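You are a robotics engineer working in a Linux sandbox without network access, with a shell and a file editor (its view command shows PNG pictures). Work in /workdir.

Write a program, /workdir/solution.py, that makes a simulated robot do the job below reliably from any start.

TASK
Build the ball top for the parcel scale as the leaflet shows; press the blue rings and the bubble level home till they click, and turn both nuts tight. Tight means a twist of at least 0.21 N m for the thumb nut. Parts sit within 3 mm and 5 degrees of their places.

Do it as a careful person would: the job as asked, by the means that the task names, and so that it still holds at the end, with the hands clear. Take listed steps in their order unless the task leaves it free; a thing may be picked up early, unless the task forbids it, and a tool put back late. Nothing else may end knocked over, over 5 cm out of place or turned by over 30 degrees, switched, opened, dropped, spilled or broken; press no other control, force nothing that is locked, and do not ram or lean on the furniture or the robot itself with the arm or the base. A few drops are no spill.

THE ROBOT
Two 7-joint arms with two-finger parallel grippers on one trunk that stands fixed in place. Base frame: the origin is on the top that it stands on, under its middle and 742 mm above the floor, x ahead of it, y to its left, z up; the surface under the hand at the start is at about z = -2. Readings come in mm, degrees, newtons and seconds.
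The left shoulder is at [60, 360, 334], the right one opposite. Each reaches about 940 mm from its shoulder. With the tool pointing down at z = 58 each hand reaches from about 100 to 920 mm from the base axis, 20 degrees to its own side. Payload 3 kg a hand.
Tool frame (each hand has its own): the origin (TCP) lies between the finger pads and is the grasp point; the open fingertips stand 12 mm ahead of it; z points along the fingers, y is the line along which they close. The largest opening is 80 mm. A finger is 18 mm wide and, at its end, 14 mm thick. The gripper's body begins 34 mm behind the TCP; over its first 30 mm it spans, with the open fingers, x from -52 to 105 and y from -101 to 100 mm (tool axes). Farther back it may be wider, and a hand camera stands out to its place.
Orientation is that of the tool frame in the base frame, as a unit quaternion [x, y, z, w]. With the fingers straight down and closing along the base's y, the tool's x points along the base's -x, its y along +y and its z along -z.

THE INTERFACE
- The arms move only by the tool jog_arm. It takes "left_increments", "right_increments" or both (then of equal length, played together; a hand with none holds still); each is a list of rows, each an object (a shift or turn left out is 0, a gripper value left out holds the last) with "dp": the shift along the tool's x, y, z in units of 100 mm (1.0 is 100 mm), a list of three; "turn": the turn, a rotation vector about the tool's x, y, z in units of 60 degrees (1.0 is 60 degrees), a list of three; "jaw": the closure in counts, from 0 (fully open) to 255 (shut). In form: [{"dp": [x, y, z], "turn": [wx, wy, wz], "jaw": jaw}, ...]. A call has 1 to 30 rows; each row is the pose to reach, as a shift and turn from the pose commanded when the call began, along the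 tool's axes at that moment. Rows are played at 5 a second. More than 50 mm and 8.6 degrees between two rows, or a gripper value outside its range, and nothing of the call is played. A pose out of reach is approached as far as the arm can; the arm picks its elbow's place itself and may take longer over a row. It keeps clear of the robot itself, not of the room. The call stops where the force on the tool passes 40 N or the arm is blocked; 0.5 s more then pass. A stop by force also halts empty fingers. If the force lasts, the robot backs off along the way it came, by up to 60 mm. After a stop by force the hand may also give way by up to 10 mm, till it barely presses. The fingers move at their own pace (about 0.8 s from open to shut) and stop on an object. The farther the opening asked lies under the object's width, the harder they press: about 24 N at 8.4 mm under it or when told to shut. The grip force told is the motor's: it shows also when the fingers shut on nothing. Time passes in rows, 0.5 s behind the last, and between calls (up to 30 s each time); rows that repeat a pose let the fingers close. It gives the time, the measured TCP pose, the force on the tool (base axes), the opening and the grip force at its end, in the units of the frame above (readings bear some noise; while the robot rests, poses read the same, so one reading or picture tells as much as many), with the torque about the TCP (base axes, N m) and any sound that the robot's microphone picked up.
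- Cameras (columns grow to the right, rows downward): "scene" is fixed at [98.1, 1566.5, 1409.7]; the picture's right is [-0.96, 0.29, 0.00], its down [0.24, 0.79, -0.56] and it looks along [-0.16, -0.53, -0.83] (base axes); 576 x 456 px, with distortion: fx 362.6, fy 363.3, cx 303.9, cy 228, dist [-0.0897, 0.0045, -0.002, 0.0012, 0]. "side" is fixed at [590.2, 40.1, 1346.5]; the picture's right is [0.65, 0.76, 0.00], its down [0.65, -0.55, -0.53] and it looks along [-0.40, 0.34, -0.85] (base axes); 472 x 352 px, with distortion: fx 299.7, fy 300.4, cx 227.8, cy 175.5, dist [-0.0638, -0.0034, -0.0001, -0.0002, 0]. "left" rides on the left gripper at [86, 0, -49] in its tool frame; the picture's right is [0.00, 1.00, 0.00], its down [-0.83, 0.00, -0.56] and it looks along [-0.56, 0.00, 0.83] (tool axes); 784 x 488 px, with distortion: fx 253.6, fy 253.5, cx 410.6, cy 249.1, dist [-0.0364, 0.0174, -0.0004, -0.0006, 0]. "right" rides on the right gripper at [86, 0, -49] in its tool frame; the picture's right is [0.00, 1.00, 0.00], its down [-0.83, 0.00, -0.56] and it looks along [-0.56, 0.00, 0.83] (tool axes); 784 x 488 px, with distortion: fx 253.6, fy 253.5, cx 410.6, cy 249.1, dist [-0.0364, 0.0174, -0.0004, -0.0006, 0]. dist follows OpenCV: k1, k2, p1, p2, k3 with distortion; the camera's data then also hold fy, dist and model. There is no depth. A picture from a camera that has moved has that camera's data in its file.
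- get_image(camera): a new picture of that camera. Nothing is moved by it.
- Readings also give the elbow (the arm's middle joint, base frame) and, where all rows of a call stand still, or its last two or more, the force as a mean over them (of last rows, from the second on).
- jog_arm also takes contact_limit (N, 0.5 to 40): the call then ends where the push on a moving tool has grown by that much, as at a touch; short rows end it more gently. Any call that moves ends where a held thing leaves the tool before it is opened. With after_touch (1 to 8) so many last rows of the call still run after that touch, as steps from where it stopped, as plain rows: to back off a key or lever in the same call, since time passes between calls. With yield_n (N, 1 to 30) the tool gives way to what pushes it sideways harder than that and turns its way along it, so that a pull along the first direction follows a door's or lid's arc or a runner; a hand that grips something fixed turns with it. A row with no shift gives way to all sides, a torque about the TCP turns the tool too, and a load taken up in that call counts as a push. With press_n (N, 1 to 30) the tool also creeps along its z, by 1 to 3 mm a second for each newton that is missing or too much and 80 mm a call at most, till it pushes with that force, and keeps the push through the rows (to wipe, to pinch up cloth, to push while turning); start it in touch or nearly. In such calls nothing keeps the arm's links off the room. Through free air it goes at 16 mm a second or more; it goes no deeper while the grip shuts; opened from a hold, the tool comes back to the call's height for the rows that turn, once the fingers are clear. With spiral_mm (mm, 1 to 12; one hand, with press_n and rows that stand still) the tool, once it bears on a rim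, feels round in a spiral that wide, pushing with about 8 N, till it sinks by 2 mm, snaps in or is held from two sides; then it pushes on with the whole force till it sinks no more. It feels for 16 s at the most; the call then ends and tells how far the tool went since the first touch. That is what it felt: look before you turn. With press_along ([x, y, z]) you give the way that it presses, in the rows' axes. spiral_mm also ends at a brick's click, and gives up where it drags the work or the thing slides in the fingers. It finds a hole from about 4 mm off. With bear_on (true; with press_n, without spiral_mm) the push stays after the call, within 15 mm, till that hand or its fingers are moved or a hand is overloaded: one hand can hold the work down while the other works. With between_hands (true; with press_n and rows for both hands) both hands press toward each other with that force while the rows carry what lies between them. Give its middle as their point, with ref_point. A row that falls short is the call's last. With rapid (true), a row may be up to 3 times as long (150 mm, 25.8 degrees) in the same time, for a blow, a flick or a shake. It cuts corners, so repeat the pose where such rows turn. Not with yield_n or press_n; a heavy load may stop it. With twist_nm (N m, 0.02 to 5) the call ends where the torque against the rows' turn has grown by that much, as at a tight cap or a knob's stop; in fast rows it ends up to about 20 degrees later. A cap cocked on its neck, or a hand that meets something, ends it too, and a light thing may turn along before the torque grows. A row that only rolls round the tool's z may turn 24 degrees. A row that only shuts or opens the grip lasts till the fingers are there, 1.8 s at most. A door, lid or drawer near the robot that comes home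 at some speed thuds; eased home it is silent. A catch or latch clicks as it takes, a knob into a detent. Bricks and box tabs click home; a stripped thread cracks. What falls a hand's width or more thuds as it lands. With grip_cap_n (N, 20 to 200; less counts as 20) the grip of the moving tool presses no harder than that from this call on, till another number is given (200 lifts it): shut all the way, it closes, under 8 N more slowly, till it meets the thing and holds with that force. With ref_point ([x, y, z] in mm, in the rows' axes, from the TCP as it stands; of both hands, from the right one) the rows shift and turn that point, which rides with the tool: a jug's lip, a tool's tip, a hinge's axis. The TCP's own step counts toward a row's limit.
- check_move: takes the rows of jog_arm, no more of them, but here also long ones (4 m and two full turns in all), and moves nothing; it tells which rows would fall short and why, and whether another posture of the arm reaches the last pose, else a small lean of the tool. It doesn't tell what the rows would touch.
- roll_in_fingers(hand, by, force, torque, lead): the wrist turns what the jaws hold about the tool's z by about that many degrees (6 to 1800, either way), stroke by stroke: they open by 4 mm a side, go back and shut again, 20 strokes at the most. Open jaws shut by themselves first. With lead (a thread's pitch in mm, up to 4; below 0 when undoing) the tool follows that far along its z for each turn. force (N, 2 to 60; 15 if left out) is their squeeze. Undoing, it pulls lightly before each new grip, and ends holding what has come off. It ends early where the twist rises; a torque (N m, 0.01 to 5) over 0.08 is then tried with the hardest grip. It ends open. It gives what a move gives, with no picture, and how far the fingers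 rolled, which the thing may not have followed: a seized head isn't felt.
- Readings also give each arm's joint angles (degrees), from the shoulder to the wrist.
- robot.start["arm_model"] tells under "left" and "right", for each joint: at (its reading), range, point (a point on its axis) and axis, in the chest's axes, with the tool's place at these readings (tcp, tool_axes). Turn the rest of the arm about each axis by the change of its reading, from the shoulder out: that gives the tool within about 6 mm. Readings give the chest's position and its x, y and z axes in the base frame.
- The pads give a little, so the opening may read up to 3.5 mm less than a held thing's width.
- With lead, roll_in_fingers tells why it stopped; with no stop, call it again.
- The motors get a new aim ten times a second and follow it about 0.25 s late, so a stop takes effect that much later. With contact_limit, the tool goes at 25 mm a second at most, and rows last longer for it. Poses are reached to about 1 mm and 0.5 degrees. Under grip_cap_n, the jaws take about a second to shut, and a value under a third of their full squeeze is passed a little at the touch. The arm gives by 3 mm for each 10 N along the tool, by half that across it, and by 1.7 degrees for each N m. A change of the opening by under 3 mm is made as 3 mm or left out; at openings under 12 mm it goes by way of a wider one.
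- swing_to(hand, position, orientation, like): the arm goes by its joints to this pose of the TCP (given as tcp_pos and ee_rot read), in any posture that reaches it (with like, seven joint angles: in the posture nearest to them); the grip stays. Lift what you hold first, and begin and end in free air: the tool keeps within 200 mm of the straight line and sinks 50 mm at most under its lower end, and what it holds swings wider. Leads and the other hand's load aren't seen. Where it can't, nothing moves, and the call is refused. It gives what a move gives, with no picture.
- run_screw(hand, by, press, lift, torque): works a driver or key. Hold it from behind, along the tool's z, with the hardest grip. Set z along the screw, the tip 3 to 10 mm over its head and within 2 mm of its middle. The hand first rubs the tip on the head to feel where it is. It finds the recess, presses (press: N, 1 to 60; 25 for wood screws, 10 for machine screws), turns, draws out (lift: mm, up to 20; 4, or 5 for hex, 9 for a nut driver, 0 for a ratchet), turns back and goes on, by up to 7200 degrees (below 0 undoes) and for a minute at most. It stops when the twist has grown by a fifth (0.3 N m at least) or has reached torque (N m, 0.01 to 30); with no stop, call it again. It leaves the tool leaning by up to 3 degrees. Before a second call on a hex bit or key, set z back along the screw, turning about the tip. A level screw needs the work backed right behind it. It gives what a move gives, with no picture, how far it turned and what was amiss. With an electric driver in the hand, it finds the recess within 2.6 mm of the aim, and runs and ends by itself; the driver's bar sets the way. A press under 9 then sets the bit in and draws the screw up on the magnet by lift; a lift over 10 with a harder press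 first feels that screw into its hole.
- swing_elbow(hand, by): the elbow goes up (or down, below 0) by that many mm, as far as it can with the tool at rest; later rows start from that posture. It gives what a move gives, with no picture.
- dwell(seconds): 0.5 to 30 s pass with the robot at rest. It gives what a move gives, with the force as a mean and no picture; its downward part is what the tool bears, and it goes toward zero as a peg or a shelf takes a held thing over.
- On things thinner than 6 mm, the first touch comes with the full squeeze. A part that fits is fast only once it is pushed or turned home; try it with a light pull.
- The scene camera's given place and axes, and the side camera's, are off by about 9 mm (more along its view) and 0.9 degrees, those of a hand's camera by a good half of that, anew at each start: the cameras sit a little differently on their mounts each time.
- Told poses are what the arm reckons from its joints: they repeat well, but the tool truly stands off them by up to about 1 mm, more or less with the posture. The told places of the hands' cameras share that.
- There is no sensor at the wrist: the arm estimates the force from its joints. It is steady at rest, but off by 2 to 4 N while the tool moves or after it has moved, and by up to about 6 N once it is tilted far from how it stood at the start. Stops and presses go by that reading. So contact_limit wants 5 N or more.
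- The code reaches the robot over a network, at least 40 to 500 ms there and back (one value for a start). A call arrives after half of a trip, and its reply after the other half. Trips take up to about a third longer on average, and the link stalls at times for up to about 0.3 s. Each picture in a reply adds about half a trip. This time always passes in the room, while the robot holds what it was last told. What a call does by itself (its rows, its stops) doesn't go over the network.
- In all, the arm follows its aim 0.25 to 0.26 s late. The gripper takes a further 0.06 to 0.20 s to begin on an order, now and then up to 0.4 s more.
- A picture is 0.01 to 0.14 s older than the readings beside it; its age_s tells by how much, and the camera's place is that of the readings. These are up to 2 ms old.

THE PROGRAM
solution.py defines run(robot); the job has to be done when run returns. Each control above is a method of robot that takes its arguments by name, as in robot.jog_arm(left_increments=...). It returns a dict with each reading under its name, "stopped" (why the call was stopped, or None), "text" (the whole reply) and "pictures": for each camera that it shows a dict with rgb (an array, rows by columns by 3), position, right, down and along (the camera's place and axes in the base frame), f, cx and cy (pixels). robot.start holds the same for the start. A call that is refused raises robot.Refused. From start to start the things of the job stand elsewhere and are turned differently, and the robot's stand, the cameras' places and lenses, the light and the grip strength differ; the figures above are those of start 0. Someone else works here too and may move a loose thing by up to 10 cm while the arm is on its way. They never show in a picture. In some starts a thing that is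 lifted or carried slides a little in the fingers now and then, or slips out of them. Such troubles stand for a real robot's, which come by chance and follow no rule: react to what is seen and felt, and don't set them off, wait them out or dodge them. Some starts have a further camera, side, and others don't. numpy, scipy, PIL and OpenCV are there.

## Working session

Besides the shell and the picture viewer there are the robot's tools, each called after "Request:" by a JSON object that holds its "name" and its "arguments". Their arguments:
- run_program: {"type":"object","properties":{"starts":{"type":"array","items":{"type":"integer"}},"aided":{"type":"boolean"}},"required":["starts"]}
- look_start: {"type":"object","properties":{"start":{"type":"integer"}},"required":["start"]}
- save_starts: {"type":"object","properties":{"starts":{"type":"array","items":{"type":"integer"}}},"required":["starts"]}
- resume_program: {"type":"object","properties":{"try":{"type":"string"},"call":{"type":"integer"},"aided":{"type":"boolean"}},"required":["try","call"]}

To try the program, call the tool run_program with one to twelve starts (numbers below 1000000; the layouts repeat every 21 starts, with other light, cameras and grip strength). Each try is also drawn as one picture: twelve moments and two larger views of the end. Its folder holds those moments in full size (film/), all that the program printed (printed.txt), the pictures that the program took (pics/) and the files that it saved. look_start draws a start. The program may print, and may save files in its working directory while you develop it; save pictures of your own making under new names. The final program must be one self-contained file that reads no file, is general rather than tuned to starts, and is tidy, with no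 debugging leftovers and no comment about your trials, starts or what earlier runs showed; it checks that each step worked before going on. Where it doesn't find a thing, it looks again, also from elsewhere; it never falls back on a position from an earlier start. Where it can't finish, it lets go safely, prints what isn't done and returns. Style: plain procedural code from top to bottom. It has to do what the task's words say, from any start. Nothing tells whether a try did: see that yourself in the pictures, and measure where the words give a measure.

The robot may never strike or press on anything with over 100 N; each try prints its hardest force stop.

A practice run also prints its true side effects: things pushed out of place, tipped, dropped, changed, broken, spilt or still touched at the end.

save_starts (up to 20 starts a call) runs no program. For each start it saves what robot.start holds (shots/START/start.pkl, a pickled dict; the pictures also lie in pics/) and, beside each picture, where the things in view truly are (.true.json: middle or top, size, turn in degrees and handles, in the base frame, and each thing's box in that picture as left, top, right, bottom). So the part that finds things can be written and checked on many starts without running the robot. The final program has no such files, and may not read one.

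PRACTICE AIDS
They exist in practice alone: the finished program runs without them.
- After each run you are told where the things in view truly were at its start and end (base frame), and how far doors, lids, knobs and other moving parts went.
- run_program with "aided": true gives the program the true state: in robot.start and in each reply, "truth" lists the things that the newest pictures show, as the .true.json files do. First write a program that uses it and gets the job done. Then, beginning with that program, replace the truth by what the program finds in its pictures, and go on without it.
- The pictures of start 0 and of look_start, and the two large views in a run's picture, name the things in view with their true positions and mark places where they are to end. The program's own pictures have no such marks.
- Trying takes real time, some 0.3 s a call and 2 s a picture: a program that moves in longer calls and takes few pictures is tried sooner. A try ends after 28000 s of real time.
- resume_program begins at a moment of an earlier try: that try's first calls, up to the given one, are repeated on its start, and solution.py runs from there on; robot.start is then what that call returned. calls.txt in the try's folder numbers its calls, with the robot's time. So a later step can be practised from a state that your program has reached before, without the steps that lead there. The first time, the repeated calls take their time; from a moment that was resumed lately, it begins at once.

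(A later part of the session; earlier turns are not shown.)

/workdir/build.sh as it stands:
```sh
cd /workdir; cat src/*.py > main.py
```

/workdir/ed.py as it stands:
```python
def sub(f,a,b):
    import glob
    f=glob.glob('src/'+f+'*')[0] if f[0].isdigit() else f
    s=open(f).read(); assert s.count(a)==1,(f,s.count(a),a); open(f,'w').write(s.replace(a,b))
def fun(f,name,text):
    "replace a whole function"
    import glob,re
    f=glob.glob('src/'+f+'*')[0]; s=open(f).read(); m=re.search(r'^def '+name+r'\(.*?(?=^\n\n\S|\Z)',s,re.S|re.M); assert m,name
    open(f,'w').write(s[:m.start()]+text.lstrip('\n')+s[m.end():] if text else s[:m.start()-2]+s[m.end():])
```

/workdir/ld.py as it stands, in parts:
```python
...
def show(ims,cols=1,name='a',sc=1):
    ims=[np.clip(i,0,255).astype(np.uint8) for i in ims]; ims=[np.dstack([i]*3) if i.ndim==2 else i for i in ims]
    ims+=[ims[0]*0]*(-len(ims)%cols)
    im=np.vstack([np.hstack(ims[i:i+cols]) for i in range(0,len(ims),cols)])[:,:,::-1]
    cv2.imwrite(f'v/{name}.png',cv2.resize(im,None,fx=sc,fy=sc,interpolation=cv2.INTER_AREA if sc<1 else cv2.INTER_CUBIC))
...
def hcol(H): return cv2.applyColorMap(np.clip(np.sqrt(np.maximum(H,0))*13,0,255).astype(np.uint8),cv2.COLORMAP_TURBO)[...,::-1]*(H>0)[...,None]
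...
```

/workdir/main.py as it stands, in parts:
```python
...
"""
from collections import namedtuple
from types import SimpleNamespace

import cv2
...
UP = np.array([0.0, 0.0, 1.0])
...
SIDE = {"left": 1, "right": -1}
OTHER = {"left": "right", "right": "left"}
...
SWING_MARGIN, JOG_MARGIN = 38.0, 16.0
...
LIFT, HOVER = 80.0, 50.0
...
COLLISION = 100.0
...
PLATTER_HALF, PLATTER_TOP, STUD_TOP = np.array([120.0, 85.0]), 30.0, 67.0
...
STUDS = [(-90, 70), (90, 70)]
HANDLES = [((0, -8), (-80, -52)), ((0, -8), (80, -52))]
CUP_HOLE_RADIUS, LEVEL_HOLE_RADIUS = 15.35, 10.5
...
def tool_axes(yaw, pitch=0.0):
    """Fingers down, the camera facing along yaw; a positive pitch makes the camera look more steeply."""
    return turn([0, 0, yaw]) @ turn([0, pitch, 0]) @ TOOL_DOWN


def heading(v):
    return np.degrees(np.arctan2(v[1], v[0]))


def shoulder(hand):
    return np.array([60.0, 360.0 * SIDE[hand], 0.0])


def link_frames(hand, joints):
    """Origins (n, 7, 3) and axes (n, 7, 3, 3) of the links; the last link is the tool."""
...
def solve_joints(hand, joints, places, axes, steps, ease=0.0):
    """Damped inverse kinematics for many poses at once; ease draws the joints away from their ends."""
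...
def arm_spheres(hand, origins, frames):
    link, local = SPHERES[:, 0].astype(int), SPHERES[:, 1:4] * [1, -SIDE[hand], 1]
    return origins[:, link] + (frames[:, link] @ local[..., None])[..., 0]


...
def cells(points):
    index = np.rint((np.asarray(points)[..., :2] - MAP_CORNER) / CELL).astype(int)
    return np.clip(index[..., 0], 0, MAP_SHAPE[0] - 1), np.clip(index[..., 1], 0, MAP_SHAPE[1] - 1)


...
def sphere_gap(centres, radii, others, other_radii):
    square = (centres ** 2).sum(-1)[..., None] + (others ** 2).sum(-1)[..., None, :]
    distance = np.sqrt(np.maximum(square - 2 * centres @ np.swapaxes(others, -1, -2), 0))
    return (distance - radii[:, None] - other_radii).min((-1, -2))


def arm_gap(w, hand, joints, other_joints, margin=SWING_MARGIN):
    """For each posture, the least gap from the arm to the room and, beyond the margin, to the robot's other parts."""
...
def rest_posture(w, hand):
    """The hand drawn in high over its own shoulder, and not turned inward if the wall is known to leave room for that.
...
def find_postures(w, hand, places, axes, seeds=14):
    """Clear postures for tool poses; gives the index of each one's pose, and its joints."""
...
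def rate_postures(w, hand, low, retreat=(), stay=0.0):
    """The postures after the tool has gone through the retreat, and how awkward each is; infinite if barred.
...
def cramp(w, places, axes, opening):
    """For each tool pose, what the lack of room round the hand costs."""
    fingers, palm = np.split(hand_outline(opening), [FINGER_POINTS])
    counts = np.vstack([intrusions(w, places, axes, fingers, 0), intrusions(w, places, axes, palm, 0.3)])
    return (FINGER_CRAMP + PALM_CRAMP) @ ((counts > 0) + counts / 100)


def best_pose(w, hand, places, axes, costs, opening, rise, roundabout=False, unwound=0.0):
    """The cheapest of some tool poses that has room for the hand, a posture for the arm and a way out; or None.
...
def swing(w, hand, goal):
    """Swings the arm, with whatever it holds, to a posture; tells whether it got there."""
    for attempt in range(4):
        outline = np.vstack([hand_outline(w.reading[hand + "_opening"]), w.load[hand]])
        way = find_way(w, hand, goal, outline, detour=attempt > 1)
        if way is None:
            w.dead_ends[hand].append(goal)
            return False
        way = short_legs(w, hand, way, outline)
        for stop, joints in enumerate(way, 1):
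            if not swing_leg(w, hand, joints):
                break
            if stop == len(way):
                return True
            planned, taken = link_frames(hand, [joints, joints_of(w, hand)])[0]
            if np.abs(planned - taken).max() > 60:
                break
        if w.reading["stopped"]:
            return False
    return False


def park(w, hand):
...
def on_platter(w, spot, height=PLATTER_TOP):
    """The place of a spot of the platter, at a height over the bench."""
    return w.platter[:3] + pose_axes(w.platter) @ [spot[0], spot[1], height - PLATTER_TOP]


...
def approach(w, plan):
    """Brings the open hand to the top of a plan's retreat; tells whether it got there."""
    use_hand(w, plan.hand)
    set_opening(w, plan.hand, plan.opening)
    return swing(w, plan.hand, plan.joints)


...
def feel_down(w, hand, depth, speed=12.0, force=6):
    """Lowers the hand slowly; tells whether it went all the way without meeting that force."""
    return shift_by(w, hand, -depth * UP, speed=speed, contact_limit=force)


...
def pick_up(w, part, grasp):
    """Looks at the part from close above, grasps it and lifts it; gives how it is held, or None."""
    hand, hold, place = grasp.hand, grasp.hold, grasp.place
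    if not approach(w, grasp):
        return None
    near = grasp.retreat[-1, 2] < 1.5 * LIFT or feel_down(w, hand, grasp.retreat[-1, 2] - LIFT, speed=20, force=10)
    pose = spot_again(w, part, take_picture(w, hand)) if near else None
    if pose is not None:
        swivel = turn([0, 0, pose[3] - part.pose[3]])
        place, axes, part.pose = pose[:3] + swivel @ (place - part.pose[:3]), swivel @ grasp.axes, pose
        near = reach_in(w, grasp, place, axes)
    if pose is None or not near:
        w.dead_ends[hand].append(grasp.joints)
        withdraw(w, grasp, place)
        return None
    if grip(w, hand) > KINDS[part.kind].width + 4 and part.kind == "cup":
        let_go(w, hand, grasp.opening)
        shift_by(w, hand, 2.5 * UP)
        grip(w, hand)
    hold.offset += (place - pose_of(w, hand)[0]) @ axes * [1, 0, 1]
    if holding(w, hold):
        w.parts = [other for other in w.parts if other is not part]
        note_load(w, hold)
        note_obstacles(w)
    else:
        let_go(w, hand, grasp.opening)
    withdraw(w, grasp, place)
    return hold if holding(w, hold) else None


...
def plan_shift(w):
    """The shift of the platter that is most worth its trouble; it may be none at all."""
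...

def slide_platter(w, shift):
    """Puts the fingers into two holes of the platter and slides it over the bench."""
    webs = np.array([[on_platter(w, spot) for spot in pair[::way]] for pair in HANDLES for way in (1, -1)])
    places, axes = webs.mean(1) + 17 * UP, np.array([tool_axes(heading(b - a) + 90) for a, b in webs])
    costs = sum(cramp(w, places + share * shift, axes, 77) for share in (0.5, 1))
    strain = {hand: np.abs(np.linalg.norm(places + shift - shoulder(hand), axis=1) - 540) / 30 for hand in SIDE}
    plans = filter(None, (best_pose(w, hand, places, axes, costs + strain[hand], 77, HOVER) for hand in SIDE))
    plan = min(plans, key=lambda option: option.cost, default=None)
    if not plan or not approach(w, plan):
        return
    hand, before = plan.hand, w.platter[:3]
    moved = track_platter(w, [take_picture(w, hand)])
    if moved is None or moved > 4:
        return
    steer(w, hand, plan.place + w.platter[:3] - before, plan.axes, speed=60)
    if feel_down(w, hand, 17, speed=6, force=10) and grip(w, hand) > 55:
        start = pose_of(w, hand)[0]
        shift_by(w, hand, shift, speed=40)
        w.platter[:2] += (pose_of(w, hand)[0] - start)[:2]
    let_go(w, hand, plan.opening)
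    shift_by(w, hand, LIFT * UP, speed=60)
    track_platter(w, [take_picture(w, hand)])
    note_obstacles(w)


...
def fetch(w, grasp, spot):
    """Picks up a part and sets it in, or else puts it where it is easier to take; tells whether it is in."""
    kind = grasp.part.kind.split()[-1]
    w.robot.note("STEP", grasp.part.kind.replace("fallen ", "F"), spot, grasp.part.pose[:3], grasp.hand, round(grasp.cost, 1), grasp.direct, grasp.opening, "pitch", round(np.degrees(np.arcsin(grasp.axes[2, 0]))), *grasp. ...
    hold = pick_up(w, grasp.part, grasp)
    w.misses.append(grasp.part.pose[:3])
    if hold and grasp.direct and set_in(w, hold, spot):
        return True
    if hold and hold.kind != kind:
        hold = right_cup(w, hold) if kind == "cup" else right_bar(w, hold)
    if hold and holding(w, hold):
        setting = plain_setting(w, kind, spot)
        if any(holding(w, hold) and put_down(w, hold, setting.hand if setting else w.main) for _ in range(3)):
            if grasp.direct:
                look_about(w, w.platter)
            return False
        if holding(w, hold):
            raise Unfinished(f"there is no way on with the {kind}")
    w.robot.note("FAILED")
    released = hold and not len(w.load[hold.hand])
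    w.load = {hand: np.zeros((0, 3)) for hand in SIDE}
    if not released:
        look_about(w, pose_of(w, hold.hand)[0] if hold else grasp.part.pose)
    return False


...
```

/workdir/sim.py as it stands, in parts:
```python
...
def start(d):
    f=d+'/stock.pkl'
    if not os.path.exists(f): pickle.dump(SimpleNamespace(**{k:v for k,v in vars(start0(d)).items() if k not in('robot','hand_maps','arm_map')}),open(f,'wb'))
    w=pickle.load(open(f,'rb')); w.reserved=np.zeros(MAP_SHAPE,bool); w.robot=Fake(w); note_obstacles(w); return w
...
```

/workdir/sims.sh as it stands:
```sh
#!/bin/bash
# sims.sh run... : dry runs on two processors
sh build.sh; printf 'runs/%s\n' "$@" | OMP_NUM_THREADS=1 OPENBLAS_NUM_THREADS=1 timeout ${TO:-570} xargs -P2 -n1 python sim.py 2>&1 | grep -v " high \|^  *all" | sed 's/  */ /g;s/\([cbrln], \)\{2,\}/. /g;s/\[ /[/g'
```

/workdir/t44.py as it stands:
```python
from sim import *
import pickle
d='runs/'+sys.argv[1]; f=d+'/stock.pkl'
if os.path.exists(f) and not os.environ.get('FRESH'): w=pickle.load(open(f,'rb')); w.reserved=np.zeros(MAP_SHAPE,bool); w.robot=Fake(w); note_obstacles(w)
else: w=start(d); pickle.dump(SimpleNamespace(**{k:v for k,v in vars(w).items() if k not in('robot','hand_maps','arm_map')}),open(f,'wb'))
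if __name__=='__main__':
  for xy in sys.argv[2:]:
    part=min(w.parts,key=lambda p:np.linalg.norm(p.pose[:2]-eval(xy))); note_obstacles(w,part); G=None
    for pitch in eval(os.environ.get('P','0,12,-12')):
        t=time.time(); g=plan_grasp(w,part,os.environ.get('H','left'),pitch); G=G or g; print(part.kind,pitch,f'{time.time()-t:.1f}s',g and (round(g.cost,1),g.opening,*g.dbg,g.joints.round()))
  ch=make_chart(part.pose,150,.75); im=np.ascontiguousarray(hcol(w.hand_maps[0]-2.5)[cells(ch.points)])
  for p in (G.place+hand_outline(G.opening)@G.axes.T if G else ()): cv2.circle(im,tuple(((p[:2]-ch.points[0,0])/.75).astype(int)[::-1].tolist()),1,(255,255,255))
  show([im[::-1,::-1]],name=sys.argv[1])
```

```bash
cd /workdir && rm runs/029_start16/stock.pkl; cat > t58.py <<'E'
from sim import *
w=start('runs/'+sys.argv[1]); shift=np.append(plan_shift(w),0); print(w.platter,shift)
webs = np.array([[on_platter(w, spot) for spot in pair[::way]] for pair in HANDLES for way in (1, -1)])
places, axes = webs.mean(1) + 17 * UP, np.array([tool_axes(heading(b - a) + 90) for a, b in webs])
print(places,[heading(-a[:,0]) for a in axes]); print([cramp(w, places + share * shift, axes, 77) for share in (0,0.5, 1)])
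for hand in SIDE:
    i,low=find_postures(w,hand,places,axes,40); hi,c=rate_postures(w,hand,low,np.linspace(0,50*UP,5)[1:],1)
    h2,c2=rate_postures(w,hand,low,np.linspace(0,shift,20)[1:],1)
    for k in np.argsort(c)[:8]: print(hand,i[k],low[k].round(),round(c[k],1),h2[k].round(),round(c2[k],1),arm_gap(w,hand,low[k],rest_posture(w,OTHER[hand]),JOG_MARGIN))
E
python t58.py 014_start5
```

```text
[271.31 380.22  27.1   91.     0.  ] [  50. -260.    0.]
[[302.01 340.75  44.1 ]
 [302.01 340.75  44.1 ]
 [300.61 420.74  44.1 ]
 [300.61 420.74  44.1 ]] [np.float64(29.81445073670906), np.float64(-150.18554926329097), np.float64(152.19286325076212), np.float64(-27.8071367492379)]
[array([0., 0., 0., 0.]), array([0., 0., 0., 0.]), array([0., 0., 0., 0.])]
left 0 [-23.  18.  43. 161. 115. -13. -67.] 6.3 [ 10.  41.  45. 125. 128. -32. -57.] inf [58.32]
left 2 [-42.  19.  44. 160. 117. -14.  35.] 6.3 [ -1.  34.  46. 137. 124. -30.  64.] 6.6 [83.59]
left 1 [  31.   18.  -42.  161. -117.  -13.  -43.] 6.4 [  78.   41.  -46.  125. -127.  -32.   23.] inf [24.85]
left 1 [  28.   17.  -39.  160. -121.  -13.  -38.] 6.4 [  78.   41.  -45.  125. -127.  -32.   24.] inf [35.73]
left 0 [-16.  17.  35. 158. 127. -12. -80.] 7.0 [ 14.  39.  39. 124. 134. -32. -62.] inf [58.32]
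left 3 [   8.   18.  -36.  157. -127.  -13.   73.] 7.1 [  78.   39.  -55.  139. -114.  -32.  118.] inf [57.09]
left 1 [  23.   17.  -33.  157. -131.  -12.  -27.] 7.2 [  76.   40.  -43.  125. -130.  -32.   26.] inf [63.48]
left 1 [-17.  17.  36. 158. 126. -12. 101.] 7.2 [ 15.  38.  39. 124. 134. -32. 117.] inf [87.23]
```

```bash
cd /workdir && cat >> t58.py <<'E'
r=rest_posture(w,'left'); print(r,link_frames('left',r)[0][0,6], w.wall)
q,g=solve_joints('right',[[70,40,0,60,0,70,0]]*4,places,axes,45,.3); print(q.round(),g,arm_gap(w,'right',q,r,JOG_MARGIN)); r[0]=-60; print(arm_gap(w,'right',q,r,JOG_MARGIN))
E
python t58.py 014_start5 | tail -7
```

```text
left 1 [-17.  17.  36. 158. 126. -12. 101.] 7.2 [ 15.  38.  39. 124. 134. -32. 117.] inf [87.23]
[-37.92 -45.     0.   105.     0.   120.     0.  ] [228.98 491.62 672.23] (array([ 1., -0.]), np.float64(744.1575909205485))
[[  72.   56.   -1.   74.    1.   49.   41.]
 [  68.   57.    4.   74.   -4.   49. -137.]
 [  73.   91.    0.   11.   -0.   79.  -79.]
 [  73.   83.   -0.   26.    0.   72.  101.]] [ True  True False False] [-18.78 -12.47 -25.46 -30.84]
[-14.44 -11.46 -26.93 -35.33]
```

```bash
cd /workdir && cat >> t58.py <<'E'
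def parts(w,hand,joints,other_joints,margin):
    centres, radii = arm_spheres(hand, *link_frames(hand, joints)), SPHERES[:, 4]
    other = arm_spheres(OTHER[hand], *link_frames(OTHER[hand], other_joints))[0]
    wrist, palm = FIRST_WRIST_SPHERE, FIRST_HAND_SPHERE
    links, thick = centres[:, 10:palm + 1], np.int8(radii[10:palm + 1] > 55)
    print(np.array([sphere_gap(centres[:, wrist:], radii[wrist:], centres[:, :10], radii[:10]) - margin,
                   sphere_gap(centres[:, palm:], radii[palm:], centres[:, 10:19], radii[10:19]),
                   sphere_gap(centres[:, 10:], radii[10:], FIXED_SPHERES[:, :3], FIXED_SPHERES[:, 3]) - margin,
                   sphere_gap(centres[:, 10:], radii[10:], other, radii) - margin,
                   (links[..., 2] - w.bench - w.arm_map[(thick, *cells(links))]).min(1)]).round()); print(links[0].round(),w.arm_map[(thick, *cells(links))][0])
parts(w,'right',q,r,16)
im=hcol(w.hand_maps[0]-2.5); show([im[::-1,::-1]],name='a')
E
python t58.py 014_start5 | tail -22
```

```text
[-14.44 -11.46 -26.93 -35.33]
[[372. 369. 368. 381.]
 [191. 191. 154. 160.]
 [ 58.  87.  55.  63.]
 [-14. -11. -27. -35.]
 [ 90.  90.  80.  87.]]
[[ 117. -189.  453.]
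 [ 112. -126.  456.]
 [ 102.  -48.  440.]
 [ 159.  -67.  440.]
 [ 216.  -87.  441.]
 [ 204.  -12.  449.]
 [ 200.   51.  440.]
 [ 217.  101.  395.]
 [ 181.  150.  366.]
 [ 166.  195.  333.]
 [ 170.  238.  297.]
 [ 207.  281.  251.]
 [ 273.  258.  251.]
 [ 301.  338.  241.]
 [ 301.  338.  286.]
 [ 302.  341.  179.]] [ 64.5   64.5  169.9   64.5   88.66  69.8   64.5   73.74  73.74  73.74  92.   129.    92.    92.    92.    92.  ]
```

View /workdir/v/a.png

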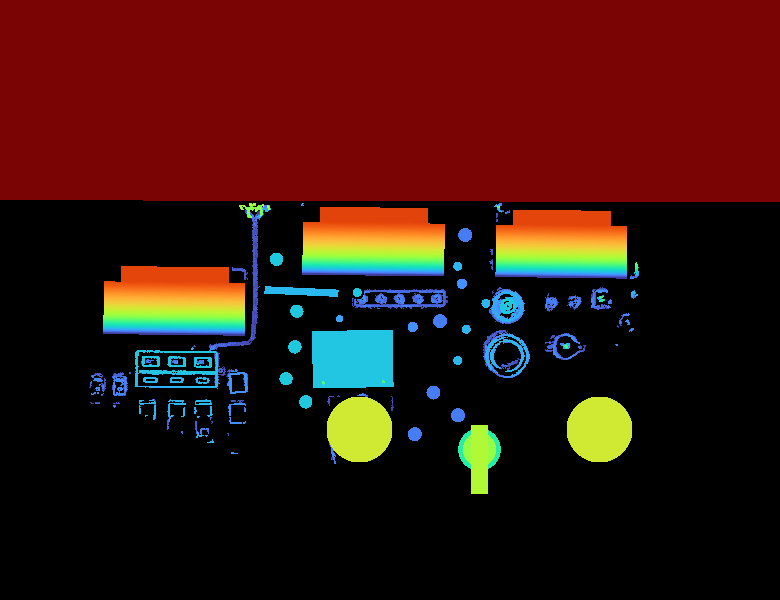

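```bash
cd /workdir && python - <<'E'
from ed import *
sub('85','''def slide_platter(w, shift):
    """Puts the fingers into two holes of the platter and slides it over the bench."""
    webs = np.array([[on_platter(w, spot) for spot in pair[::way]] for pair in HANDLES for way in (1, -1)])
    places, axes = webs.mean(1) + 17 * UP, np.array([tool_axes(heading(b - a) + 90) for a, b in webs])
    costs = sum(cramp(w, places + share * shift, axes, 77) for share in (0.5, 1))
    strain = {hand: np.abs(np.linalg.norm(places + shift - shoulder(hand), axis=1) - 540) / 30 for hand in SIDE}
    plans = filter(None, (best_pose(w, hand, places, axes, costs + strain[hand], 77, HOVER) for hand in SIDE))
    plan = min(plans, key=lambda option: option.cost, default=None)
''','''def slide_plans(w, shift):
    """The ways in which a hand, with its fingers in two of the holes, can take the platter through a shift."""
    for hand, pair, way, pitch in product(SIDE, HANDLES, (1, -1), (0, 12, -12, 24, -24)):
        first, second = (on_platter(w, spot, PLATTER_TOP + 20) for spot in pair[::way])
        axes = tool_axes(heading(second - first) + 90, pitch)[None]
        place = (first + second) / 2 - axes[:, :, 2] * [4, 4, 0]
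        cost = abs(pitch) / 6 + sum(cramp(w, place + share * shift, axes, WEB_OPENING) for share in (0.5, 1))
        plan = best_pose(w, hand, place, axes, cost, WEB_OPENING, HOVER)
        if plan:
            joints = plan.joints[None]
            for _ in range(4):
                joints, cost = rate_postures(w, hand, joints, np.linspace(0, shift / 4, 5)[1:], 1)
                plan.cost += cost[0] / 2
            if plan.cost < COLLISION:
                yield plan


def slide_platter(w, shift):
    """Puts the fingers into two holes of the platter and slides it over the bench."""
    plan = min(slide_plans(w, shift), key=lambda option: option.cost, default=None)
''')
sub('85','feel_down(w, hand, 17, speed=6','feel_down(w, hand, 20, speed=6')
sub('00','from collections import namedtuple\n','from collections import namedtuple\nfrom itertools import product\n')
sub('00','HANDLES = [((0, -8), (-80, -52)), ((0, -8), (80, -52))]','HANDLES, WEB_OPENING = [((0, -8), (-80, -52)), ((0, -8), (80, -52))], 77.0')
E
sh build.sh; cat > t58.py <<'E'
from sim import *
w=start('runs/'+sys.argv[1]); shift=np.append(plan_shift(w),0); print(w.platter,shift); t=time.time()
for p in sorted(slide_plans(w,shift),key=lambda p:p.cost): print(p.hand,round(p.cost,1),p.place.round(),round(np.degrees(np.arcsin(p.axes[2,0]))),p.joints.round())
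print(time.time()-t)
E
python t58.py 014_start5
```

```text
[271.31 380.22  27.1   91.     0.  ] [  50. -260.    0.]
left 10.8 [303. 342.  47.] -24 [ -72.  -29.   81.  166.   51.   57. -191.]
left 11.1 [302. 420.  47.] 24 [-10.  -8.   2. 169. -21.  40. -17.]
left 11.8 [303. 342.  47.] 24 [  1.  -8.  -2. 169.  17.  41.  14.]
0.8098928928375244
```

```bash
cd /workdir && bash sims.sh 014_start8 014_start5 025_start8 030_start37
```

```text
014_start8 169s SHIFT [0. 0.] [] [116. 116.], . cup[231 394]l c10 p-12 o50 [0 0 39 0 220] r55 [0 0 80], cup[174 249]r c10 p-12 o50 [0 0 39 0 125] r44 [0 0 80], cup[186 325]r c31 p-33 RELAY o50 [-3 0 40 0 173] r43 [0 0 160], . ring[13 -164]r c13 p-12 o52 [0 0 17 0 230] r54 [0 0 80], NOWAY right [0. -45. 0. 105. 0. 120. 0.] [135. 15. -52. 159. -138. -28. -7.], FAILED, ring[13 -164]r c25 p12 o52 [0 0 17 0 60] r55 [0 0 80], NOWAY right [0. -45. 0. 105. 0. 120. 0.] [116. 13. -28. 156. -153. -26. -177.], FAILED, . roll 10 [79. 8. 0. 162. -0. 10. 47.] [17.15] OK
014_start5 181s SHIFT [50. -260.] [('ring', array([385., 118.])), ('nut', array([368., 200.])), ('ball', array([267., 65.])), ('ball', array([361., 39.]))] [740. 15.], ring[385 118]l c10 RELAY o52 [0 0 16 0 192] r55 [0 0 80], SHIFT [50. -260.] [('nut', array([368., 200.])), ('ball', array([267., 65.])), ('ball', array([361., 39.]))] [740. 15.], nut[368 200]l c10 RELAY o41 [0 0 18 0 330] r55 [0 0 80], SHIFT [50. -260.] [('ball', array([267., 65.])), ('ball', array([361., 39.]))] [740. 15.], ball[267 65]l c10 RELAY o37 [0 0 18 0 300] r55 [0 0 80], SHIFT [50. -260.] [('ball', array([361., 39.]))] [740. 15.], ball[361 39]l c10 RELAY o37 [0 0 18 0 300] r55 [0 0 80], SHIFT [50. -260.] [] [740. 15.], SHIFT [0. 0.] [] [15. 15.], . cup[143 521]l c10 p-12 o50 [0 0 39 0 270] r55 [0 0 80], . ring[46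 194]l c10 p-12 o52 [0 0 17 0 110] r54 [0 0 80], . n OK
030_start37 119s SHIFT [0. 0.] [] [23. 23.], . cup[553 572]l c10 p12 o50 [0 0 39 0 340] r55 [0 0 80], cup[210 482]l c13 p12 o50 [0 0 39 0 87] r55 [0 0 80], . ball[464 324]l c10 p-12 o37 [0 0 19 0 350] r34 [0 0 80], ball[502 205]l c11 p24 o37 [0 0 20 0 180] r33 [0 0 80], . ring[114 30]l c18 p12 o52 [0 3 17 0 338] r43 [0 0 80], ring[117 216]r c17 p-12 o52 [0 0 17 0 81] r43 [80 0 80], level[61 508]l c25 p-12 o32 [0 -1 27 0 235] r43 [80 0 80], . nut[141 276]r c52 p-33 RELAY o41 [-9 0 21 0 129] r31 [80 0 80], nut[129 148]r c11 o41 [0 0 18 0 340] r55 [80 0 80] OK
025_start8 221s SHIFT [30. 60.] [('level', array([289., 180.]))] [116. 32.], level[289 180]l c14 RELAY o32 [0 0 25 0 280] r55 [0 0 80], SHIFT [30. 60.] [] [116. 32.], SHIFT [0. 0.] [] [32. 32.], . cup[231 394]l c10 p-12 o50 [0 0 39 0 226] r55 [0 0 80], cup[174 250]l c12 p-12 o50 [0 -3 39 0 108] r44 [0 0 80], cup[186 326]r c31 p-33 RELAY o50 [-2 0 40 0 162] r43 [0 0 160], cup[235 262]r c9 p-12 o50 [0 0 39 0 270] r45 [0 0 80], . ball[584 -197]r c10 p-12 o37 [0 0 19 0 37] r53 [0 0 80], . ring[13 -164]r c13 p-12 o52 [0 0 17 0 233] r55 [0 0 80], NOWAY right [0. -45. 0. 105. 0. 120. 0.] [136. 16. -53. 159. -138. -29. -10.], FAILED, ring[13 -164]r c25 p12 o52 [0 0 17 0 60] r55 [0 0 80], NOWAY right [0. -45. 0. 105. 0. 120. 0.] [116. 13. -28. 156. -153. -26. -178.], FAILED, . roll 130 [77. 15. 0. 149. -0. 16. -161.] [27.06] OK
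```

```bash
cd /workdir && grep -n -A14 "STEP ring.*-16[0-9]" runs/025_start8/log.txt | cut -c1-170 | head -40; H=right P=0,12,-12,24,-24,-33,36,46 python t44.py 025_start8 13,-164
```

```text
538:STEP ring (80, -52) [  12.9 -164.5   -9.5] right 14.5 True 52.0 pitch 12
539-354 560s/665 swing l [206.8 204.2 672.6] F [ 0 -2  1] Mz 0.06 op 47.5 q [ 46 -45   1 105   0 120  -1] dq 1
540-355 560s/666 jog_a r [ 271.4 -325.2  672.2] F [1 0 0] Mz -0.11 op 80.1 q [  9 -45   0 105   0 120   0] 
541-356 563s/667 swing r [209.6   5.2 265.5] F [2 0 0] Mz 0.01 op 80.1 q [ 66 -19   2 149   1  54  -1] dq 2
542-357 pic 84 right
543-358 564s/668 swing r [217.5  43.1 176.2] F [ 2  0 -1] Mz 0.06 op 80.1 q [ 62  -3   6 147   4  39  27] dq 6
544-359 pic 85 right
545-360 567s/670 swing r [231.3  37.9 175.8] F [ 1 -2 -1] Mz -0.16 op 80.1 q [ 62  -2   6 147  -3  39 -28] dq 5
546-361 pic 86 right
547-362 568s/672 jog_a r [231.2  38.  175.8] F [ 1 -2 -1] Mz -0.17 op 51.9 q [ 62  -2   6 147  -3  39 -28] 
548-FAILED
549-363 577s/682 swing r [ 167.3 -174.9  672.8] F [ 1 -1 -2] Mz 0.05 op 51.9 q [ 58 -45   1 105   0 120  -1] dq 2
550-364 578s/683 jog_a l [207.  204.  672.5] F [ 0 -2  2] Mz 0.08 op 79.6 q [ 46 -45   1 105   0 120  -1] 
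551-365 580s/684 swing l [250.4   1.3 202.7] F [ 0 -2  2] Mz 0.1 op 79.6 q [ 58  -1   4 137   0  65   0] dq 4
552-366 pic 87 left
--
563:STEP ring (80, -52) [  12.9 -164.5   -9.5] left 17.3 True 52.0 pitch 12
564-375 595s/702 jog_a l [197.2  32.8 225.6] F [-1 -1  2] Mz -0.11 op 51.7 q [ 66 -24   0 161   6  45  70] 
565-376 597s/703 swing l [  92.8 -164.6   86.7] F [ 1 -2  3] Mz 0.12 op 51.7 q [ 82  24   3 124   5  43  21] dq 2
566-377 pic 92 left
567-   seen again ring 0.86 0.9 0.92 [-0.  -0.3  0. ]
568-378 602s/706 jog_a l conta=10 [  13.2 -164.5   46.3] F [ 0 -2  2] Mz -0.04 op 51.7 q [ 87  30   6 123   6  37  28] 
569-379 603s/706 jog_a l [  13.1 -164.6   38.9] F [-2 -1  4] Mz 0.06 op 51.7 q [ 87  31   6 123   5  37  28] 
570-380 605s/708 jog_a l conta=6 [  13.2 -165.2    6.9] F [ 0 -1  3] Mz 0.0 op 51.7 q [ 87  35   6 122   5  33  28] 
571-381 607s/709 jog_a l [  13.2 -165.2    6.8] F [-1 -1  4] Mz 0.0 op 38.9 q [ 87  35   6 122   5  33  28] 
572-382 608s/711 jog_a l [  12.7 -165.1   46.7] F [-2 -1  2] Mz -0.06 op 38.9 q [ 87  30   7 123   5  37  29] 
573-383 610s/713 jog_a l [  93.1 -165.1   87. ] F [-1 -2  1] Mz -0.06 op 38.9 q [ 82  24   4 124   5  43  21] 
574-383 swing_to left REFUSED it found no way there; nothing moved [162.1 120.2 100.8] [  10.7    1.6   36.   161.9 -137.1  -11.2  -87.4]
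575-384 613s/716 swing l [ 224.2 -102.7  117.1] F [-2 -2  1] Mz -0.04 op 38.9 q [ 46  13  20 143 -66  16 -33] dq 1
576-384 swing_to left REFUSED it found no way there; nothing moved [162.1 120.2 100.8] [  10.7    1.6   36.   161.9 -137.1  -11.2  -87.4]
577-385 614s/718 swing l [204.4 -18.4 112.9] F [-2 -2  2] Mz -0.07 op 38.9 q [  28    7   29  152 -101    3  -61] dq 1
ring 0 0.7s None
ring 12 0.5s (np.float64(6.5), 52.0, array([ 0,  0, 17,  0, 46]), 0, [np.int64(5), np.int64(4)], array([ 0.,  0., 80.]), array([ 113.,   12.,  -29.,  158., -148.,  -25., -172.]))
ring -12 0.5s (np.float64(5.3), 52.0, array([  0,   0,  17,   0, 240]), 0, [np.int64(5), np.int64(4)], array([ 0.,  0., 80.]), array([ 135.,   16.,  -50.,  157., -142.,  -29.,  -11.]))
ring 24 0.9s None
ring -24 0.7s (np.float64(15.6), 52.0, array([  0,   0,  21,  -5, 210]), 0, [np.int64(5), np.int64(3)], array([-80.,   0.,  80.]), array([  81.,   14.,    4.,  162., -123.,  -26.,   -3.]))
ring -33 0.5s (np.float64(11.0), 52.0, array([  0,   0,  18,   0, 241]), 0, [np.int64(5), np.int64(3)], array([80.,  0., 80.]), array([  62.,   -6.,   14.,  170.,   13.,   49., -176.]))
ring 36 0.5s (np.float64(11.3), 52.0, array([-2,  0, 18,  0, 58]), 0, [np.int64(5), np.int64(3)], array([80.,  0., 80.]), array([ 54.,  -5.,  20., 168.,  14.,  52.,   4.]))
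ring 46 0.6s (np.float64(19.0), 80, array([ -3, -17,  21,   0,  37]), 0, [np.int64(5), np.int64(2)], array([  0.,   0., 160.]), array([ 61., -26.,  17., 172.,  33.,  77.,  15.]))
```

```bash
cd /workdir && python - <<'E'
from ed import *
sub('30','''        if way is None:
            w.dead_ends[hand].append(goal)
            return False
''','''        if way is None:
            break
''')
sub('30','''        if w.reading["stopped"]:
            return False
    return False
''','''        if w.reading["stopped"]:
            break
    w.dead_ends[hand].append(goal)
    return False
''')
sub('70','''    if not approach(w, grasp):
        return None
    near = grasp''','''    near = grasp''')
sub('90','''    hold = pick_up(w, grasp.part, grasp)
''','''    if not approach(w, grasp):
        return False
    hold = pick_up(w, grasp.part, grasp)
''')
E
grep -n "left the tool" -r runs/029*/log.txt runs/030*/log.txt | cut -c1-260 | head -5; bash sims.sh 014_start8 025_start8
```

```text
runs/029_start0/log.txt:73:70 126s/226 jog_a l [ 343.5 1039.5   95.5] F [0 1 0] Mz -0.05 op 0.0 q [-67  50   0  78   0  53 -97]  stopped in row 4 (left hand): the held thing left the tool; cp is now the measured one
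runs/029_start15/log.txt:130:110 191s/280 jog_a l [633.7 604.1 103.3] F [ 0 -1  0] Mz -0.15 op 0.0 q [-21  31  -2 111   1  38  26]  stopped in row 6 (left hand): the held thing left the tool; cp is now the measured one
runs/029_start7/log.txt:76:73 149s/242 jog_a l [368.7 426.2 112. ] F [0 0 0] Mz -0.06 op 0.0 q [-12  -9   0 171   0  18  28]  stopped in row 5 (left hand): the held thing left the tool; cp is now the measured one
runs/029_start7/log.txt:644:435 792s/772 swing l [412.6 192.4 123. ] F [-1  0  1] Mz -0.24 op 0.0 q [  7  -1  19 158   0  23 -58] dq 26 stopped (left hand): the held thing left the tool; cp is now the measured one
runs/030_start37/log.txt:863:596 1304s/1442 jog_a l [408.9 404.  100.8] F [ 0  1 -1] Mz 0.08 op 0.0 q [-11  -2   4 165   1  16  43]  stopped in row 5 (left hand): the held thing left the tool; cp is now the measured one
014_start8 184s SHIFT [0. 0.] [] [116. 116.], . cup[231 394]l c10 p-12 o50 [0 0 39 0 220] r55 [0 0 80], cup[174 249]r c10 p-12 o50 [0 0 39 0 125] r44 [0 0 80], cup[186 325]r c31 p-33 RELAY o50 [-3 0 40 0 173] r43 [0 0 160], . ring[13 -164]r c13 p-12 o52 [0 0 17 0 230] r54 [0 0 80], NOWAY right [0. -45. 0. 105. 0. 120. 0.] [135. 15. -52. 159. -138. -28. -7.], ring[13 -164]r c15 p12 o52 [0 0 17 0 60] r55 [0 0 80], NOWAY right [0. -45. 0. 105. 0. 120. 0.] [116. 13. -28. 156. -153. -26. -177.], ring[13 -164]r c20 p12 o52 [0 0 17 0 130] r54 [80 0 80], . roll 10 [79. 8. 0. 162. -0. 10. 47.] [17.15] OK
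025_start8 230s SHIFT [30. 60.] [('level', array([289., 180.]))] [116. 32.], level[289 180]l c14 RELAY o32 [0 0 25 0 280] r55 [0 0 80], SHIFT [30. 60.] [] [116. 32.], SHIFT [0. 0.] [] [32. 32.], . cup[231 394]l c10 p-12 o50 [0 0 39 0 226] r55 [0 0 80], cup[174 250]l c12 p-12 o50 [0 -3 39 0 108] r44 [0 0 80], cup[186 326]r c31 p-33 RELAY o50 [-2 0 40 0 162] r43 [0 0 160], cup[235 262]r c9 p-12 o50 [0 0 39 0 270] r45 [0 0 80], . ball[584 -197]r c10 p-12 o37 [0 0 19 0 37] r53 [0 0 80], . ring[13 -164]r c13 p-12 o52 [0 0 17 0 233] r55 [0 0 80], NOWAY right [0. -45. 0. 105. 0. 120. 0.] [136. 16. -53. 159. -138. -29. -10.], ring[13 -164]r c15 p12 o52 [0 0 17 0 60] r55 [0 0 80], NOWAY right [0. -45. 0. 105. 0. 120. 0.] [116. 13. -28. 156. -153. -26. -178.], ring[13 -164]r c21 p12 o52 [0 -1 17 0 127] r54 [80 0 80], . roll 130 [77. 15. 0. 149. -0. 16. -161.] [27.06] OK
```

Request:
{"name": "run_program", "arguments": {"starts": [47,58,50,30,27,24], "aided": true}}

```text
start 47: the program ran to its end; ended at 1978 s after 1252 calls; force stops 2, the hardest at 80 N; side effects: none; picture: runs/032_start47/film.png
truly, at the start (base frame, mm): ball top platter middle [271.0, 380.0, 29.0], turned 91.0 degrees; ball cup middle [212.0, 581.0, 11.0], turned -165.0 degrees; steel ball middle [470.0, 367.0, 13.0], turned 142.0 degrees; ball cup middle [415.0, 548.0, 11.0], turned -174.0 degrees; steel ball middle [266.0, 60.0, 8.0], turned -27.0 degrees; steel ball middle [553.0, 61.0, 8.0], turned -39.0 degrees; ball cup middle [308.0, 555.0, 11.0], turned 55.0 degrees; steel ball middle [360.0, 34.0, 8.0], turned -173.0 degrees; ball cup middle [571.0, 609.0, 11.0], turned -126.0 degrees; steel ball middle [440.0, -25.0, 8.0], turned 149.0 degrees; stop bar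 middle [473.0, 534.0, 8.0], turned -93.0 degrees; retaining ring middle [102.0, 65.0, 1.0], turned 65.0 degrees; retaining ring middle [46.0, 194.0, 1.0], turned -95.0 degrees; retaining ring middle [171.0, 139.0, 1.0], turned -19.0 degrees; retaining ring middle [642.0, 44.0, 1.0], turned 35.0 degrees; retaining ring middle [385.0, 119.0, 1.0], turned 79.0 degrees
truly, at the end (base frame, mm): ball top platter middle [279.0, 126.0, 29.0], turned 92.0 degrees; steel ball middle [329.0, 207.0, 34.0], turned 153.0 degrees; steel ball middle [262.0, 46.0, 34.0], turned -81.0 degrees; ball cup middle [329.0, 207.0, 21.0], turned 65.0 degrees; steel ball middle [334.0, 47.0, 34.0], turned -110.0 degrees; ball cup middle [287.0, 127.0, 21.0], turned 41.0 degrees; steel ball middle [258.0, 206.0, 34.0], turned 82.0 degrees; steel ball middle [287.0, 127.0, 34.0], turned -161.0 degrees; stop bar middle [473.0, 534.0, 8.0], turned -93.0 degrees; retaining ring middle [287.0, 127.0, 34.0], turned 50.0 degrees; retaining ring middle [333.0, 48.0, 34.0], turned 30.0 degrees; retaining ring middle [258.0, 206.0, 34.0], turned 167.0 degrees; retaining ring middle [642.0, 44.0, 1.0], turned 35.0 degrees; retaining ring middle [261.0, 46.0, 34.0], turned -78.0 degrees; bubble level middle [393.0, 419.0, 5.0], turned 8.0 degrees; thumb nut middle [371.0, 605.0, 3.0], turned -91.0 degrees
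Not finished: the ring wouldn't go in. Not fitted: 1 x ring, 1 x level, 1 x bar, 2 x nut

start 58: the program ran to its end; ended at 1799 s after 1210 calls; force stops 1, the hardest at 41 N; side effects: none; picture: runs/032_start58/film.png
truly, at the start (base frame, mm): ball top platter middle [329.0, 298.0, 27.0], turned -90.0 degrees; ball cup middle [209.0, 483.0, 10.0], turned 95.0 degrees; steel ball middle [416.0, 518.0, 6.0], turned 82.0 degrees; ball cup middle [293.0, 557.0, 10.0], turned -155.0 degrees; steel ball middle [502.0, 205.0, 6.0], turned 96.0 degrees; ball cup middle [201.0, 636.0, 10.0], turned -165.0 degrees; steel ball middle [465.0, 325.0, 13.0], turned -35.0 degrees; ball cup middle [362.0, 565.0, 10.0], turned -104.0 degrees; steel ball middle [314.0, 102.0, 6.0], turned -13.0 degrees; ball cup middle [554.0, 573.0, 10.0], turned 57.0 degrees; steel ball middle [310.0, 51.0, 6.0], turned -6.0 degrees; stop bar middle [459.0, 478.0, 7.0], turned -93.0 degrees; retaining ring middle [117.0, 216.0, 0.0], turned -87.0 degrees; retaining ring middle [257.0, 22.0, 0.0], turned 170.0 degrees; retaining ring middle [114.0, 29.0, 0.0], turned -26.0 degrees; retaining ring middle [409.0, -1.0, 0.0], turned 161.0 degrees
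truly, at the end (base frame, mm): ball top platter middle [329.0, 299.0, 27.0], turned -90.0 degrees; steel ball middle [321.0, 299.0, 32.0], turned -177.0 degrees; ball cup middle [349.0, 379.0, 20.0], turned -175.0 degrees; steel ball middle [277.0, 219.0, 32.0], turned -39.0 degrees; ball cup middle [321.0, 299.0, 20.0], turned 134.0 degrees; steel ball middle [278.0, 379.0, 32.0], turned 139.0 degrees; ball cup middle [349.0, 219.0, 20.0], turned 147.0 degrees; steel ball middle [349.0, 379.0, 32.0], turned 126.0 degrees; ball cup middle [278.0, 379.0, 20.0], turned 77.0 degrees; steel ball middle [349.0, 219.0, 32.0], turned 56.0 degrees; stop bar middle [399.0, 297.0, 37.0], turned 90.0 degrees; retaining ring middle [277.0, 218.0, 33.0], turned -49.0 degrees; retaining ring middle [321.0, 299.0, 33.0], turned -162.0 degrees; retaining ring middle [278.0, 379.0, 33.0], turned 74.0 degrees; retaining ring middle [349.0, 379.0, 33.0], turned -129.0 degrees; retaining ring middle [349.0, 219.0, 33.0], turned 177.0 degrees
Not finished: the nut wouldn't go in. Not fitted: 1 x nut

start 50: the program ran to its end; ended at 1064 s after 608 calls; force stops 0; side effects: none; picture: runs/032_start50/film.png
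truly, at the start (base frame, mm): ball top platter middle [284.0, 96.0, 26.0], turned 168.0 degrees; ball cup middle [285.0, 441.0, 9.0], turned -3.0 degrees; steel ball middle [530.0, -89.0, 5.0], turned -101.0 degrees; ball cup middle [229.0, 293.0, 9.0], turned -24.0 degrees; steel ball middle [449.0, 249.0, 5.0], turned 44.0 degrees; ball cup middle [332.0, 279.0, 9.0], turned -102.0 degrees; steel ball middle [477.0, 27.0, 12.0], turned 86.0 degrees; ball cup middle [241.0, 370.0, 9.0], turned -130.0 degrees; steel ball middle [637.0, -153.0, 5.0], turned -168.0 degrees; ball cup middle [369.0, 385.0, 9.0], turned -18.0 degrees; steel ball middle [287.0, -84.0, 5.0], turned -126.0 degrees; stop bar middle [527.0, 290.0, 6.0], turned -103.0 degrees; retaining ring middle [398.0, -186.0, -1.0], turned -180.0 degrees; retaining ring middle [234.0, -172.0, -1.0], turned -121.0 degrees; retaining ring middle [68.0, -120.0, -1.0], turned 28.0 degrees; retaining ring middle [163.0, -44.0, -1.0], turned 173.0 degrees
truly, at the end (base frame, mm): ball top platter middle [284.0, 97.0, 26.0], turned 167.0 degrees; ball cup middle [285.0, 104.0, 19.0], turned 84.0 degrees; steel ball middle [285.0, 104.0, 31.0], turned -83.0 degrees; ball cup middle [374.0, 129.0, 19.0], turned -175.0 degrees; steel ball middle [201.0, 94.0, 31.0], turned -112.0 degrees; ball cup middle [201.0, 95.0, 19.0], turned 25.0 degrees; steel ball middle [373.0, 129.0, 31.0], turned 71.0 degrees; ball cup middle [218.0, 165.0, 19.0], turned 117.0 degrees; steel ball middle [218.0, 165.0, 31.0], turned -37.0 degrees; ball cup middle [358.0, 59.0, 19.0], turned 30.0 degrees; steel ball middle [357.0, 59.0, 31.0], turned -89.0 degrees; stop bar middle [268.0, 28.0, 36.0], turned 167.0 degrees; retaining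 ring middle [374.0, 129.0, 32.0], turned -143.0 degrees; retaining ring middle [201.0, 95.0, 32.0], turned 127.0 degrees; retaining ring middle [218.0, 165.0, 32.0], turned 57.0 degrees; retaining ring middle [358.0, 59.0, 32.0], turned -9.0 degrees
The ball top is built.

start 30: the program ran to its end; ended at 1439 s after 590 calls; force stops 0; side effects: none; picture: runs/032_start30/film.png
truly, at the start (base frame, mm): ball top platter middle [244.0, 140.0, 31.0], turned -84.0 degrees; ball cup middle [243.0, 398.0, 13.0], turned -151.0 degrees; steel ball middle [332.0, 225.0, 10.0], turned -154.0 degrees; ball cup middle [169.0, 378.0, 13.0], turned 8.0 degrees; steel ball middle [112.0, 44.0, 10.0], turned 67.0 degrees; ball cup middle [435.0, 464.0, 13.0], turned -54.0 degrees; steel ball middle [177.0, -45.0, 10.0], turned 129.0 degrees; ball cup middle [227.0, 310.0, 13.0], turned 171.0 degrees; steel ball middle [412.0, 61.0, 16.0], turned 103.0 degrees; ball cup middle [32.0, 183.0, 13.0], turned -85.0 degrees; steel ball middle [317.0, -20.0, 10.0], turned -3.0 degrees; stop bar middle [343.0, 375.0, 10.0], turned -77.0 degrees; retaining ring middle [98.0, 110.0, 3.0], turned 147.0 degrees; retaining ring middle [28.0, -82.0, 3.0], turned 149.0 degrees; retaining ring middle [449.0, -118.0, 3.0], turned -29.0 degrees; retaining ring middle [234.0, -52.0, 3.0], turned 107.0 degrees
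truly, at the end (base frame, mm): ball top platter middle [244.0, 140.0, 31.0], turned -84.0 degrees; ball cup middle [271.0, 63.0, 23.0], turned -79.0 degrees; steel ball middle [332.0, 225.0, 10.0], turned -154.0 degrees; ball cup middle [169.0, 378.0, 13.0], turned 8.0 degrees; steel ball middle [112.0, 44.0, 10.0], turned 67.0 degrees; ball cup middle [255.0, 221.0, 23.0], turned 33.0 degrees; steel ball middle [177.0, -45.0, 10.0], turned 129.0 degrees; ball cup middle [183.0, 214.0, 23.0], turned 137.0 degrees; steel ball middle [412.0, 61.0, 16.0], turned 103.0 degrees; ball cup middle [235.0, 139.0, 23.0], turned -106.0 degrees; steel ball middle [317.0, -20.0, 10.0], turned -3.0 degrees; stop bar middle [343.0, 375.0, 10.0], turned -77.0 degrees; retaining ring middle [98.0, 110.0, 3.0], turned 147.0 degrees; retaining ring middle [28.0, -82.0, 3.0], turned 149.0 degrees; retaining ring middle [449.0, -118.0, 3.0], turned -29.0 degrees; retaining ring middle [234.0, -52.0, 3.0], turned 107.0 degrees
Not finished: the cup wouldn't go in. Not fitted: 1 x cup, 5 x ball, 5 x ring, 1 x level, 1 x bar, 2 x nut

start 27: the program ran to its end; ended at 297 s after 131 calls; force stops 0; side effects: none; picture: runs/032_start27/film.png
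truly, at the start (base frame, mm): ball top platter middle [613.0, 747.0, 32.0], turned 53.0 degrees; ball cup middle [724.0, 918.0, 15.0], turned 4.0 degrees; steel ball middle [738.0, 633.0, 16.0], turned 59.0 degrees; ball cup middle [744.0, 1064.0, 15.0], turned 20.0 degrees; steel ball middle [709.0, 397.0, 11.0], turned -138.0 degrees; ball cup middle [590.0, 1053.0, 15.0], turned 84.0 degrees; steel ball middle [550.0, 925.0, 11.0], turned 168.0 degrees; ball cup middle [658.0, 1002.0, 15.0], turned 80.0 degrees; steel ball middle [659.0, 930.0, 11.0], turned -7.0 degrees; ball cup middle [856.0, 836.0, 15.0], turned 111.0 degrees; steel ball middle [662.0, 468.0, 11.0], turned -46.0 degrees; stop bar middle [965.0, 875.0, 12.0], turned -47.0 degrees; retaining ring middle [484.0, 826.0, 4.0], turned 66.0 degrees; retaining ring middle [513.0, 584.0, 4.0], turned -83.0 degrees; retaining ring middle [798.0, 782.0, 4.0], turned -162.0 degrees; retaining ring middle [577.0, 550.0, 4.0], turned 133.0 degrees
truly, at the end (base frame, mm): ball top platter middle [613.0, 747.0, 32.0], turned 53.0 degrees; ball cup middle [549.0, 695.0, 25.0], turned 157.0 degrees; steel ball middle [738.0, 633.0, 16.0], turned 59.0 degrees; ball cup middle [744.0, 1064.0, 15.0], turned 20.0 degrees; steel ball middle [709.0, 397.0, 11.0], turned -138.0 degrees; ball cup middle [683.0, 1064.0, 15.0], turned 89.0 degrees; steel ball middle [550.0, 925.0, 11.0], turned 168.0 degrees; ball cup middle [645.0, 823.0, 25.0], turned -175.0 degrees; steel ball middle [659.0, 930.0, 11.0], turned -7.0 degrees; ball cup middle [856.0, 836.0, 15.0], turned 111.0 degrees; steel ball middle [662.0, 468.0, 11.0], turned -46.0 degrees; stop bar middle [965.0, 875.0, 12.0], turned -47.0 degrees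; retaining ring middle [484.0, 826.0, 4.0], turned 66.0 degrees; retaining ring middle [513.0, 584.0, 4.0], turned -83.0 degrees; retaining ring middle [798.0, 782.0, 4.0], turned -162.0 degrees; retaining ring middle [577.0, 550.0, 4.0], turned 133.0 degrees
Not finished: no cup is in sight and in reach. Not fitted: 3 x cup, 5 x ball, 5 x ring, 1 x level, 1 x bar, 2 x nut

start 24: the program ran to its end; ended at 1110 s after 598 calls; force stops 2, the hardest at 44 N; side effects: none; picture: runs/032_start24/film.png
truly, at the start (base frame, mm): ball top platter middle [287.0, 132.0, 30.0], turned 174.0 degrees; ball cup middle [282.0, 381.0, 13.0], turned 56.0 degrees; steel ball middle [507.0, 144.0, 9.0], turned 13.0 degrees; ball cup middle [279.0, 278.0, 13.0], turned -99.0 degrees; steel ball middle [512.0, 267.0, 9.0], turned -25.0 degrees; ball cup middle [314.0, -54.0, 13.0], turned -22.0 degrees; steel ball middle [296.0, -121.0, 9.0], turned -168.0 degrees; ball cup middle [196.0, 369.0, 13.0], turned 88.0 degrees; steel ball middle [499.0, 6.0, 9.0], turned 95.0 degrees; ball cup middle [378.0, 289.0, 13.0], turned -166.0 degrees; steel ball middle [511.0, 213.0, 9.0], turned 106.0 degrees; stop bar middle [458.0, 291.0, 10.0], turned -96.0 degrees; retaining ring middle [229.0, -69.0, 2.0], turned -20.0 degrees; retaining ring middle [251.0, -6.0, 2.0], turned -92.0 degrees; retaining ring middle [392.0, -101.0, 2.0], turned -15.0 degrees; retaining ring middle [157.0, -174.0, 2.0], turned -31.0 degrees
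truly, at the end (base frame, mm): ball top platter middle [287.0, 133.0, 30.0], turned 173.0 degrees; ball cup middle [372.0, 174.0, 23.0], turned 4.0 degrees; steel ball middle [213.0, 194.0, 35.0], turned 143.0 degrees; ball cup middle [287.0, 140.0, 23.0], turned -148.0 degrees; steel ball middle [373.0, 175.0, 35.0], turned -32.0 degrees; ball cup middle [364.0, 103.0, 23.0], turned 50.0 degrees; steel ball middle [364.0, 103.0, 35.0], turned -155.0 degrees; ball cup middle [213.0, 194.0, 23.0], turned 55.0 degrees; steel ball middle [287.0, 141.0, 35.0], turned 149.0 degrees; ball cup middle [204.0, 123.0, 23.0], turned -2.0 degrees; steel ball middle [205.0, 123.0, 35.0], turned -91.0 degrees; stop bar middle [278.0, 63.0, 40.0], turned 173.0 degrees; retaining ring middle [364.0, 103.0, 36.0], turned 23.0 degrees; retaining ring middle [372.0, 174.0, 36.0], turned 142.0 degrees; retaining ring middle [204.0, 123.0, 36.0], turned -173.0 degrees; retaining ring middle [287.0, 140.0, 36.0], turned -172.0 degrees
The ball top is built.
```

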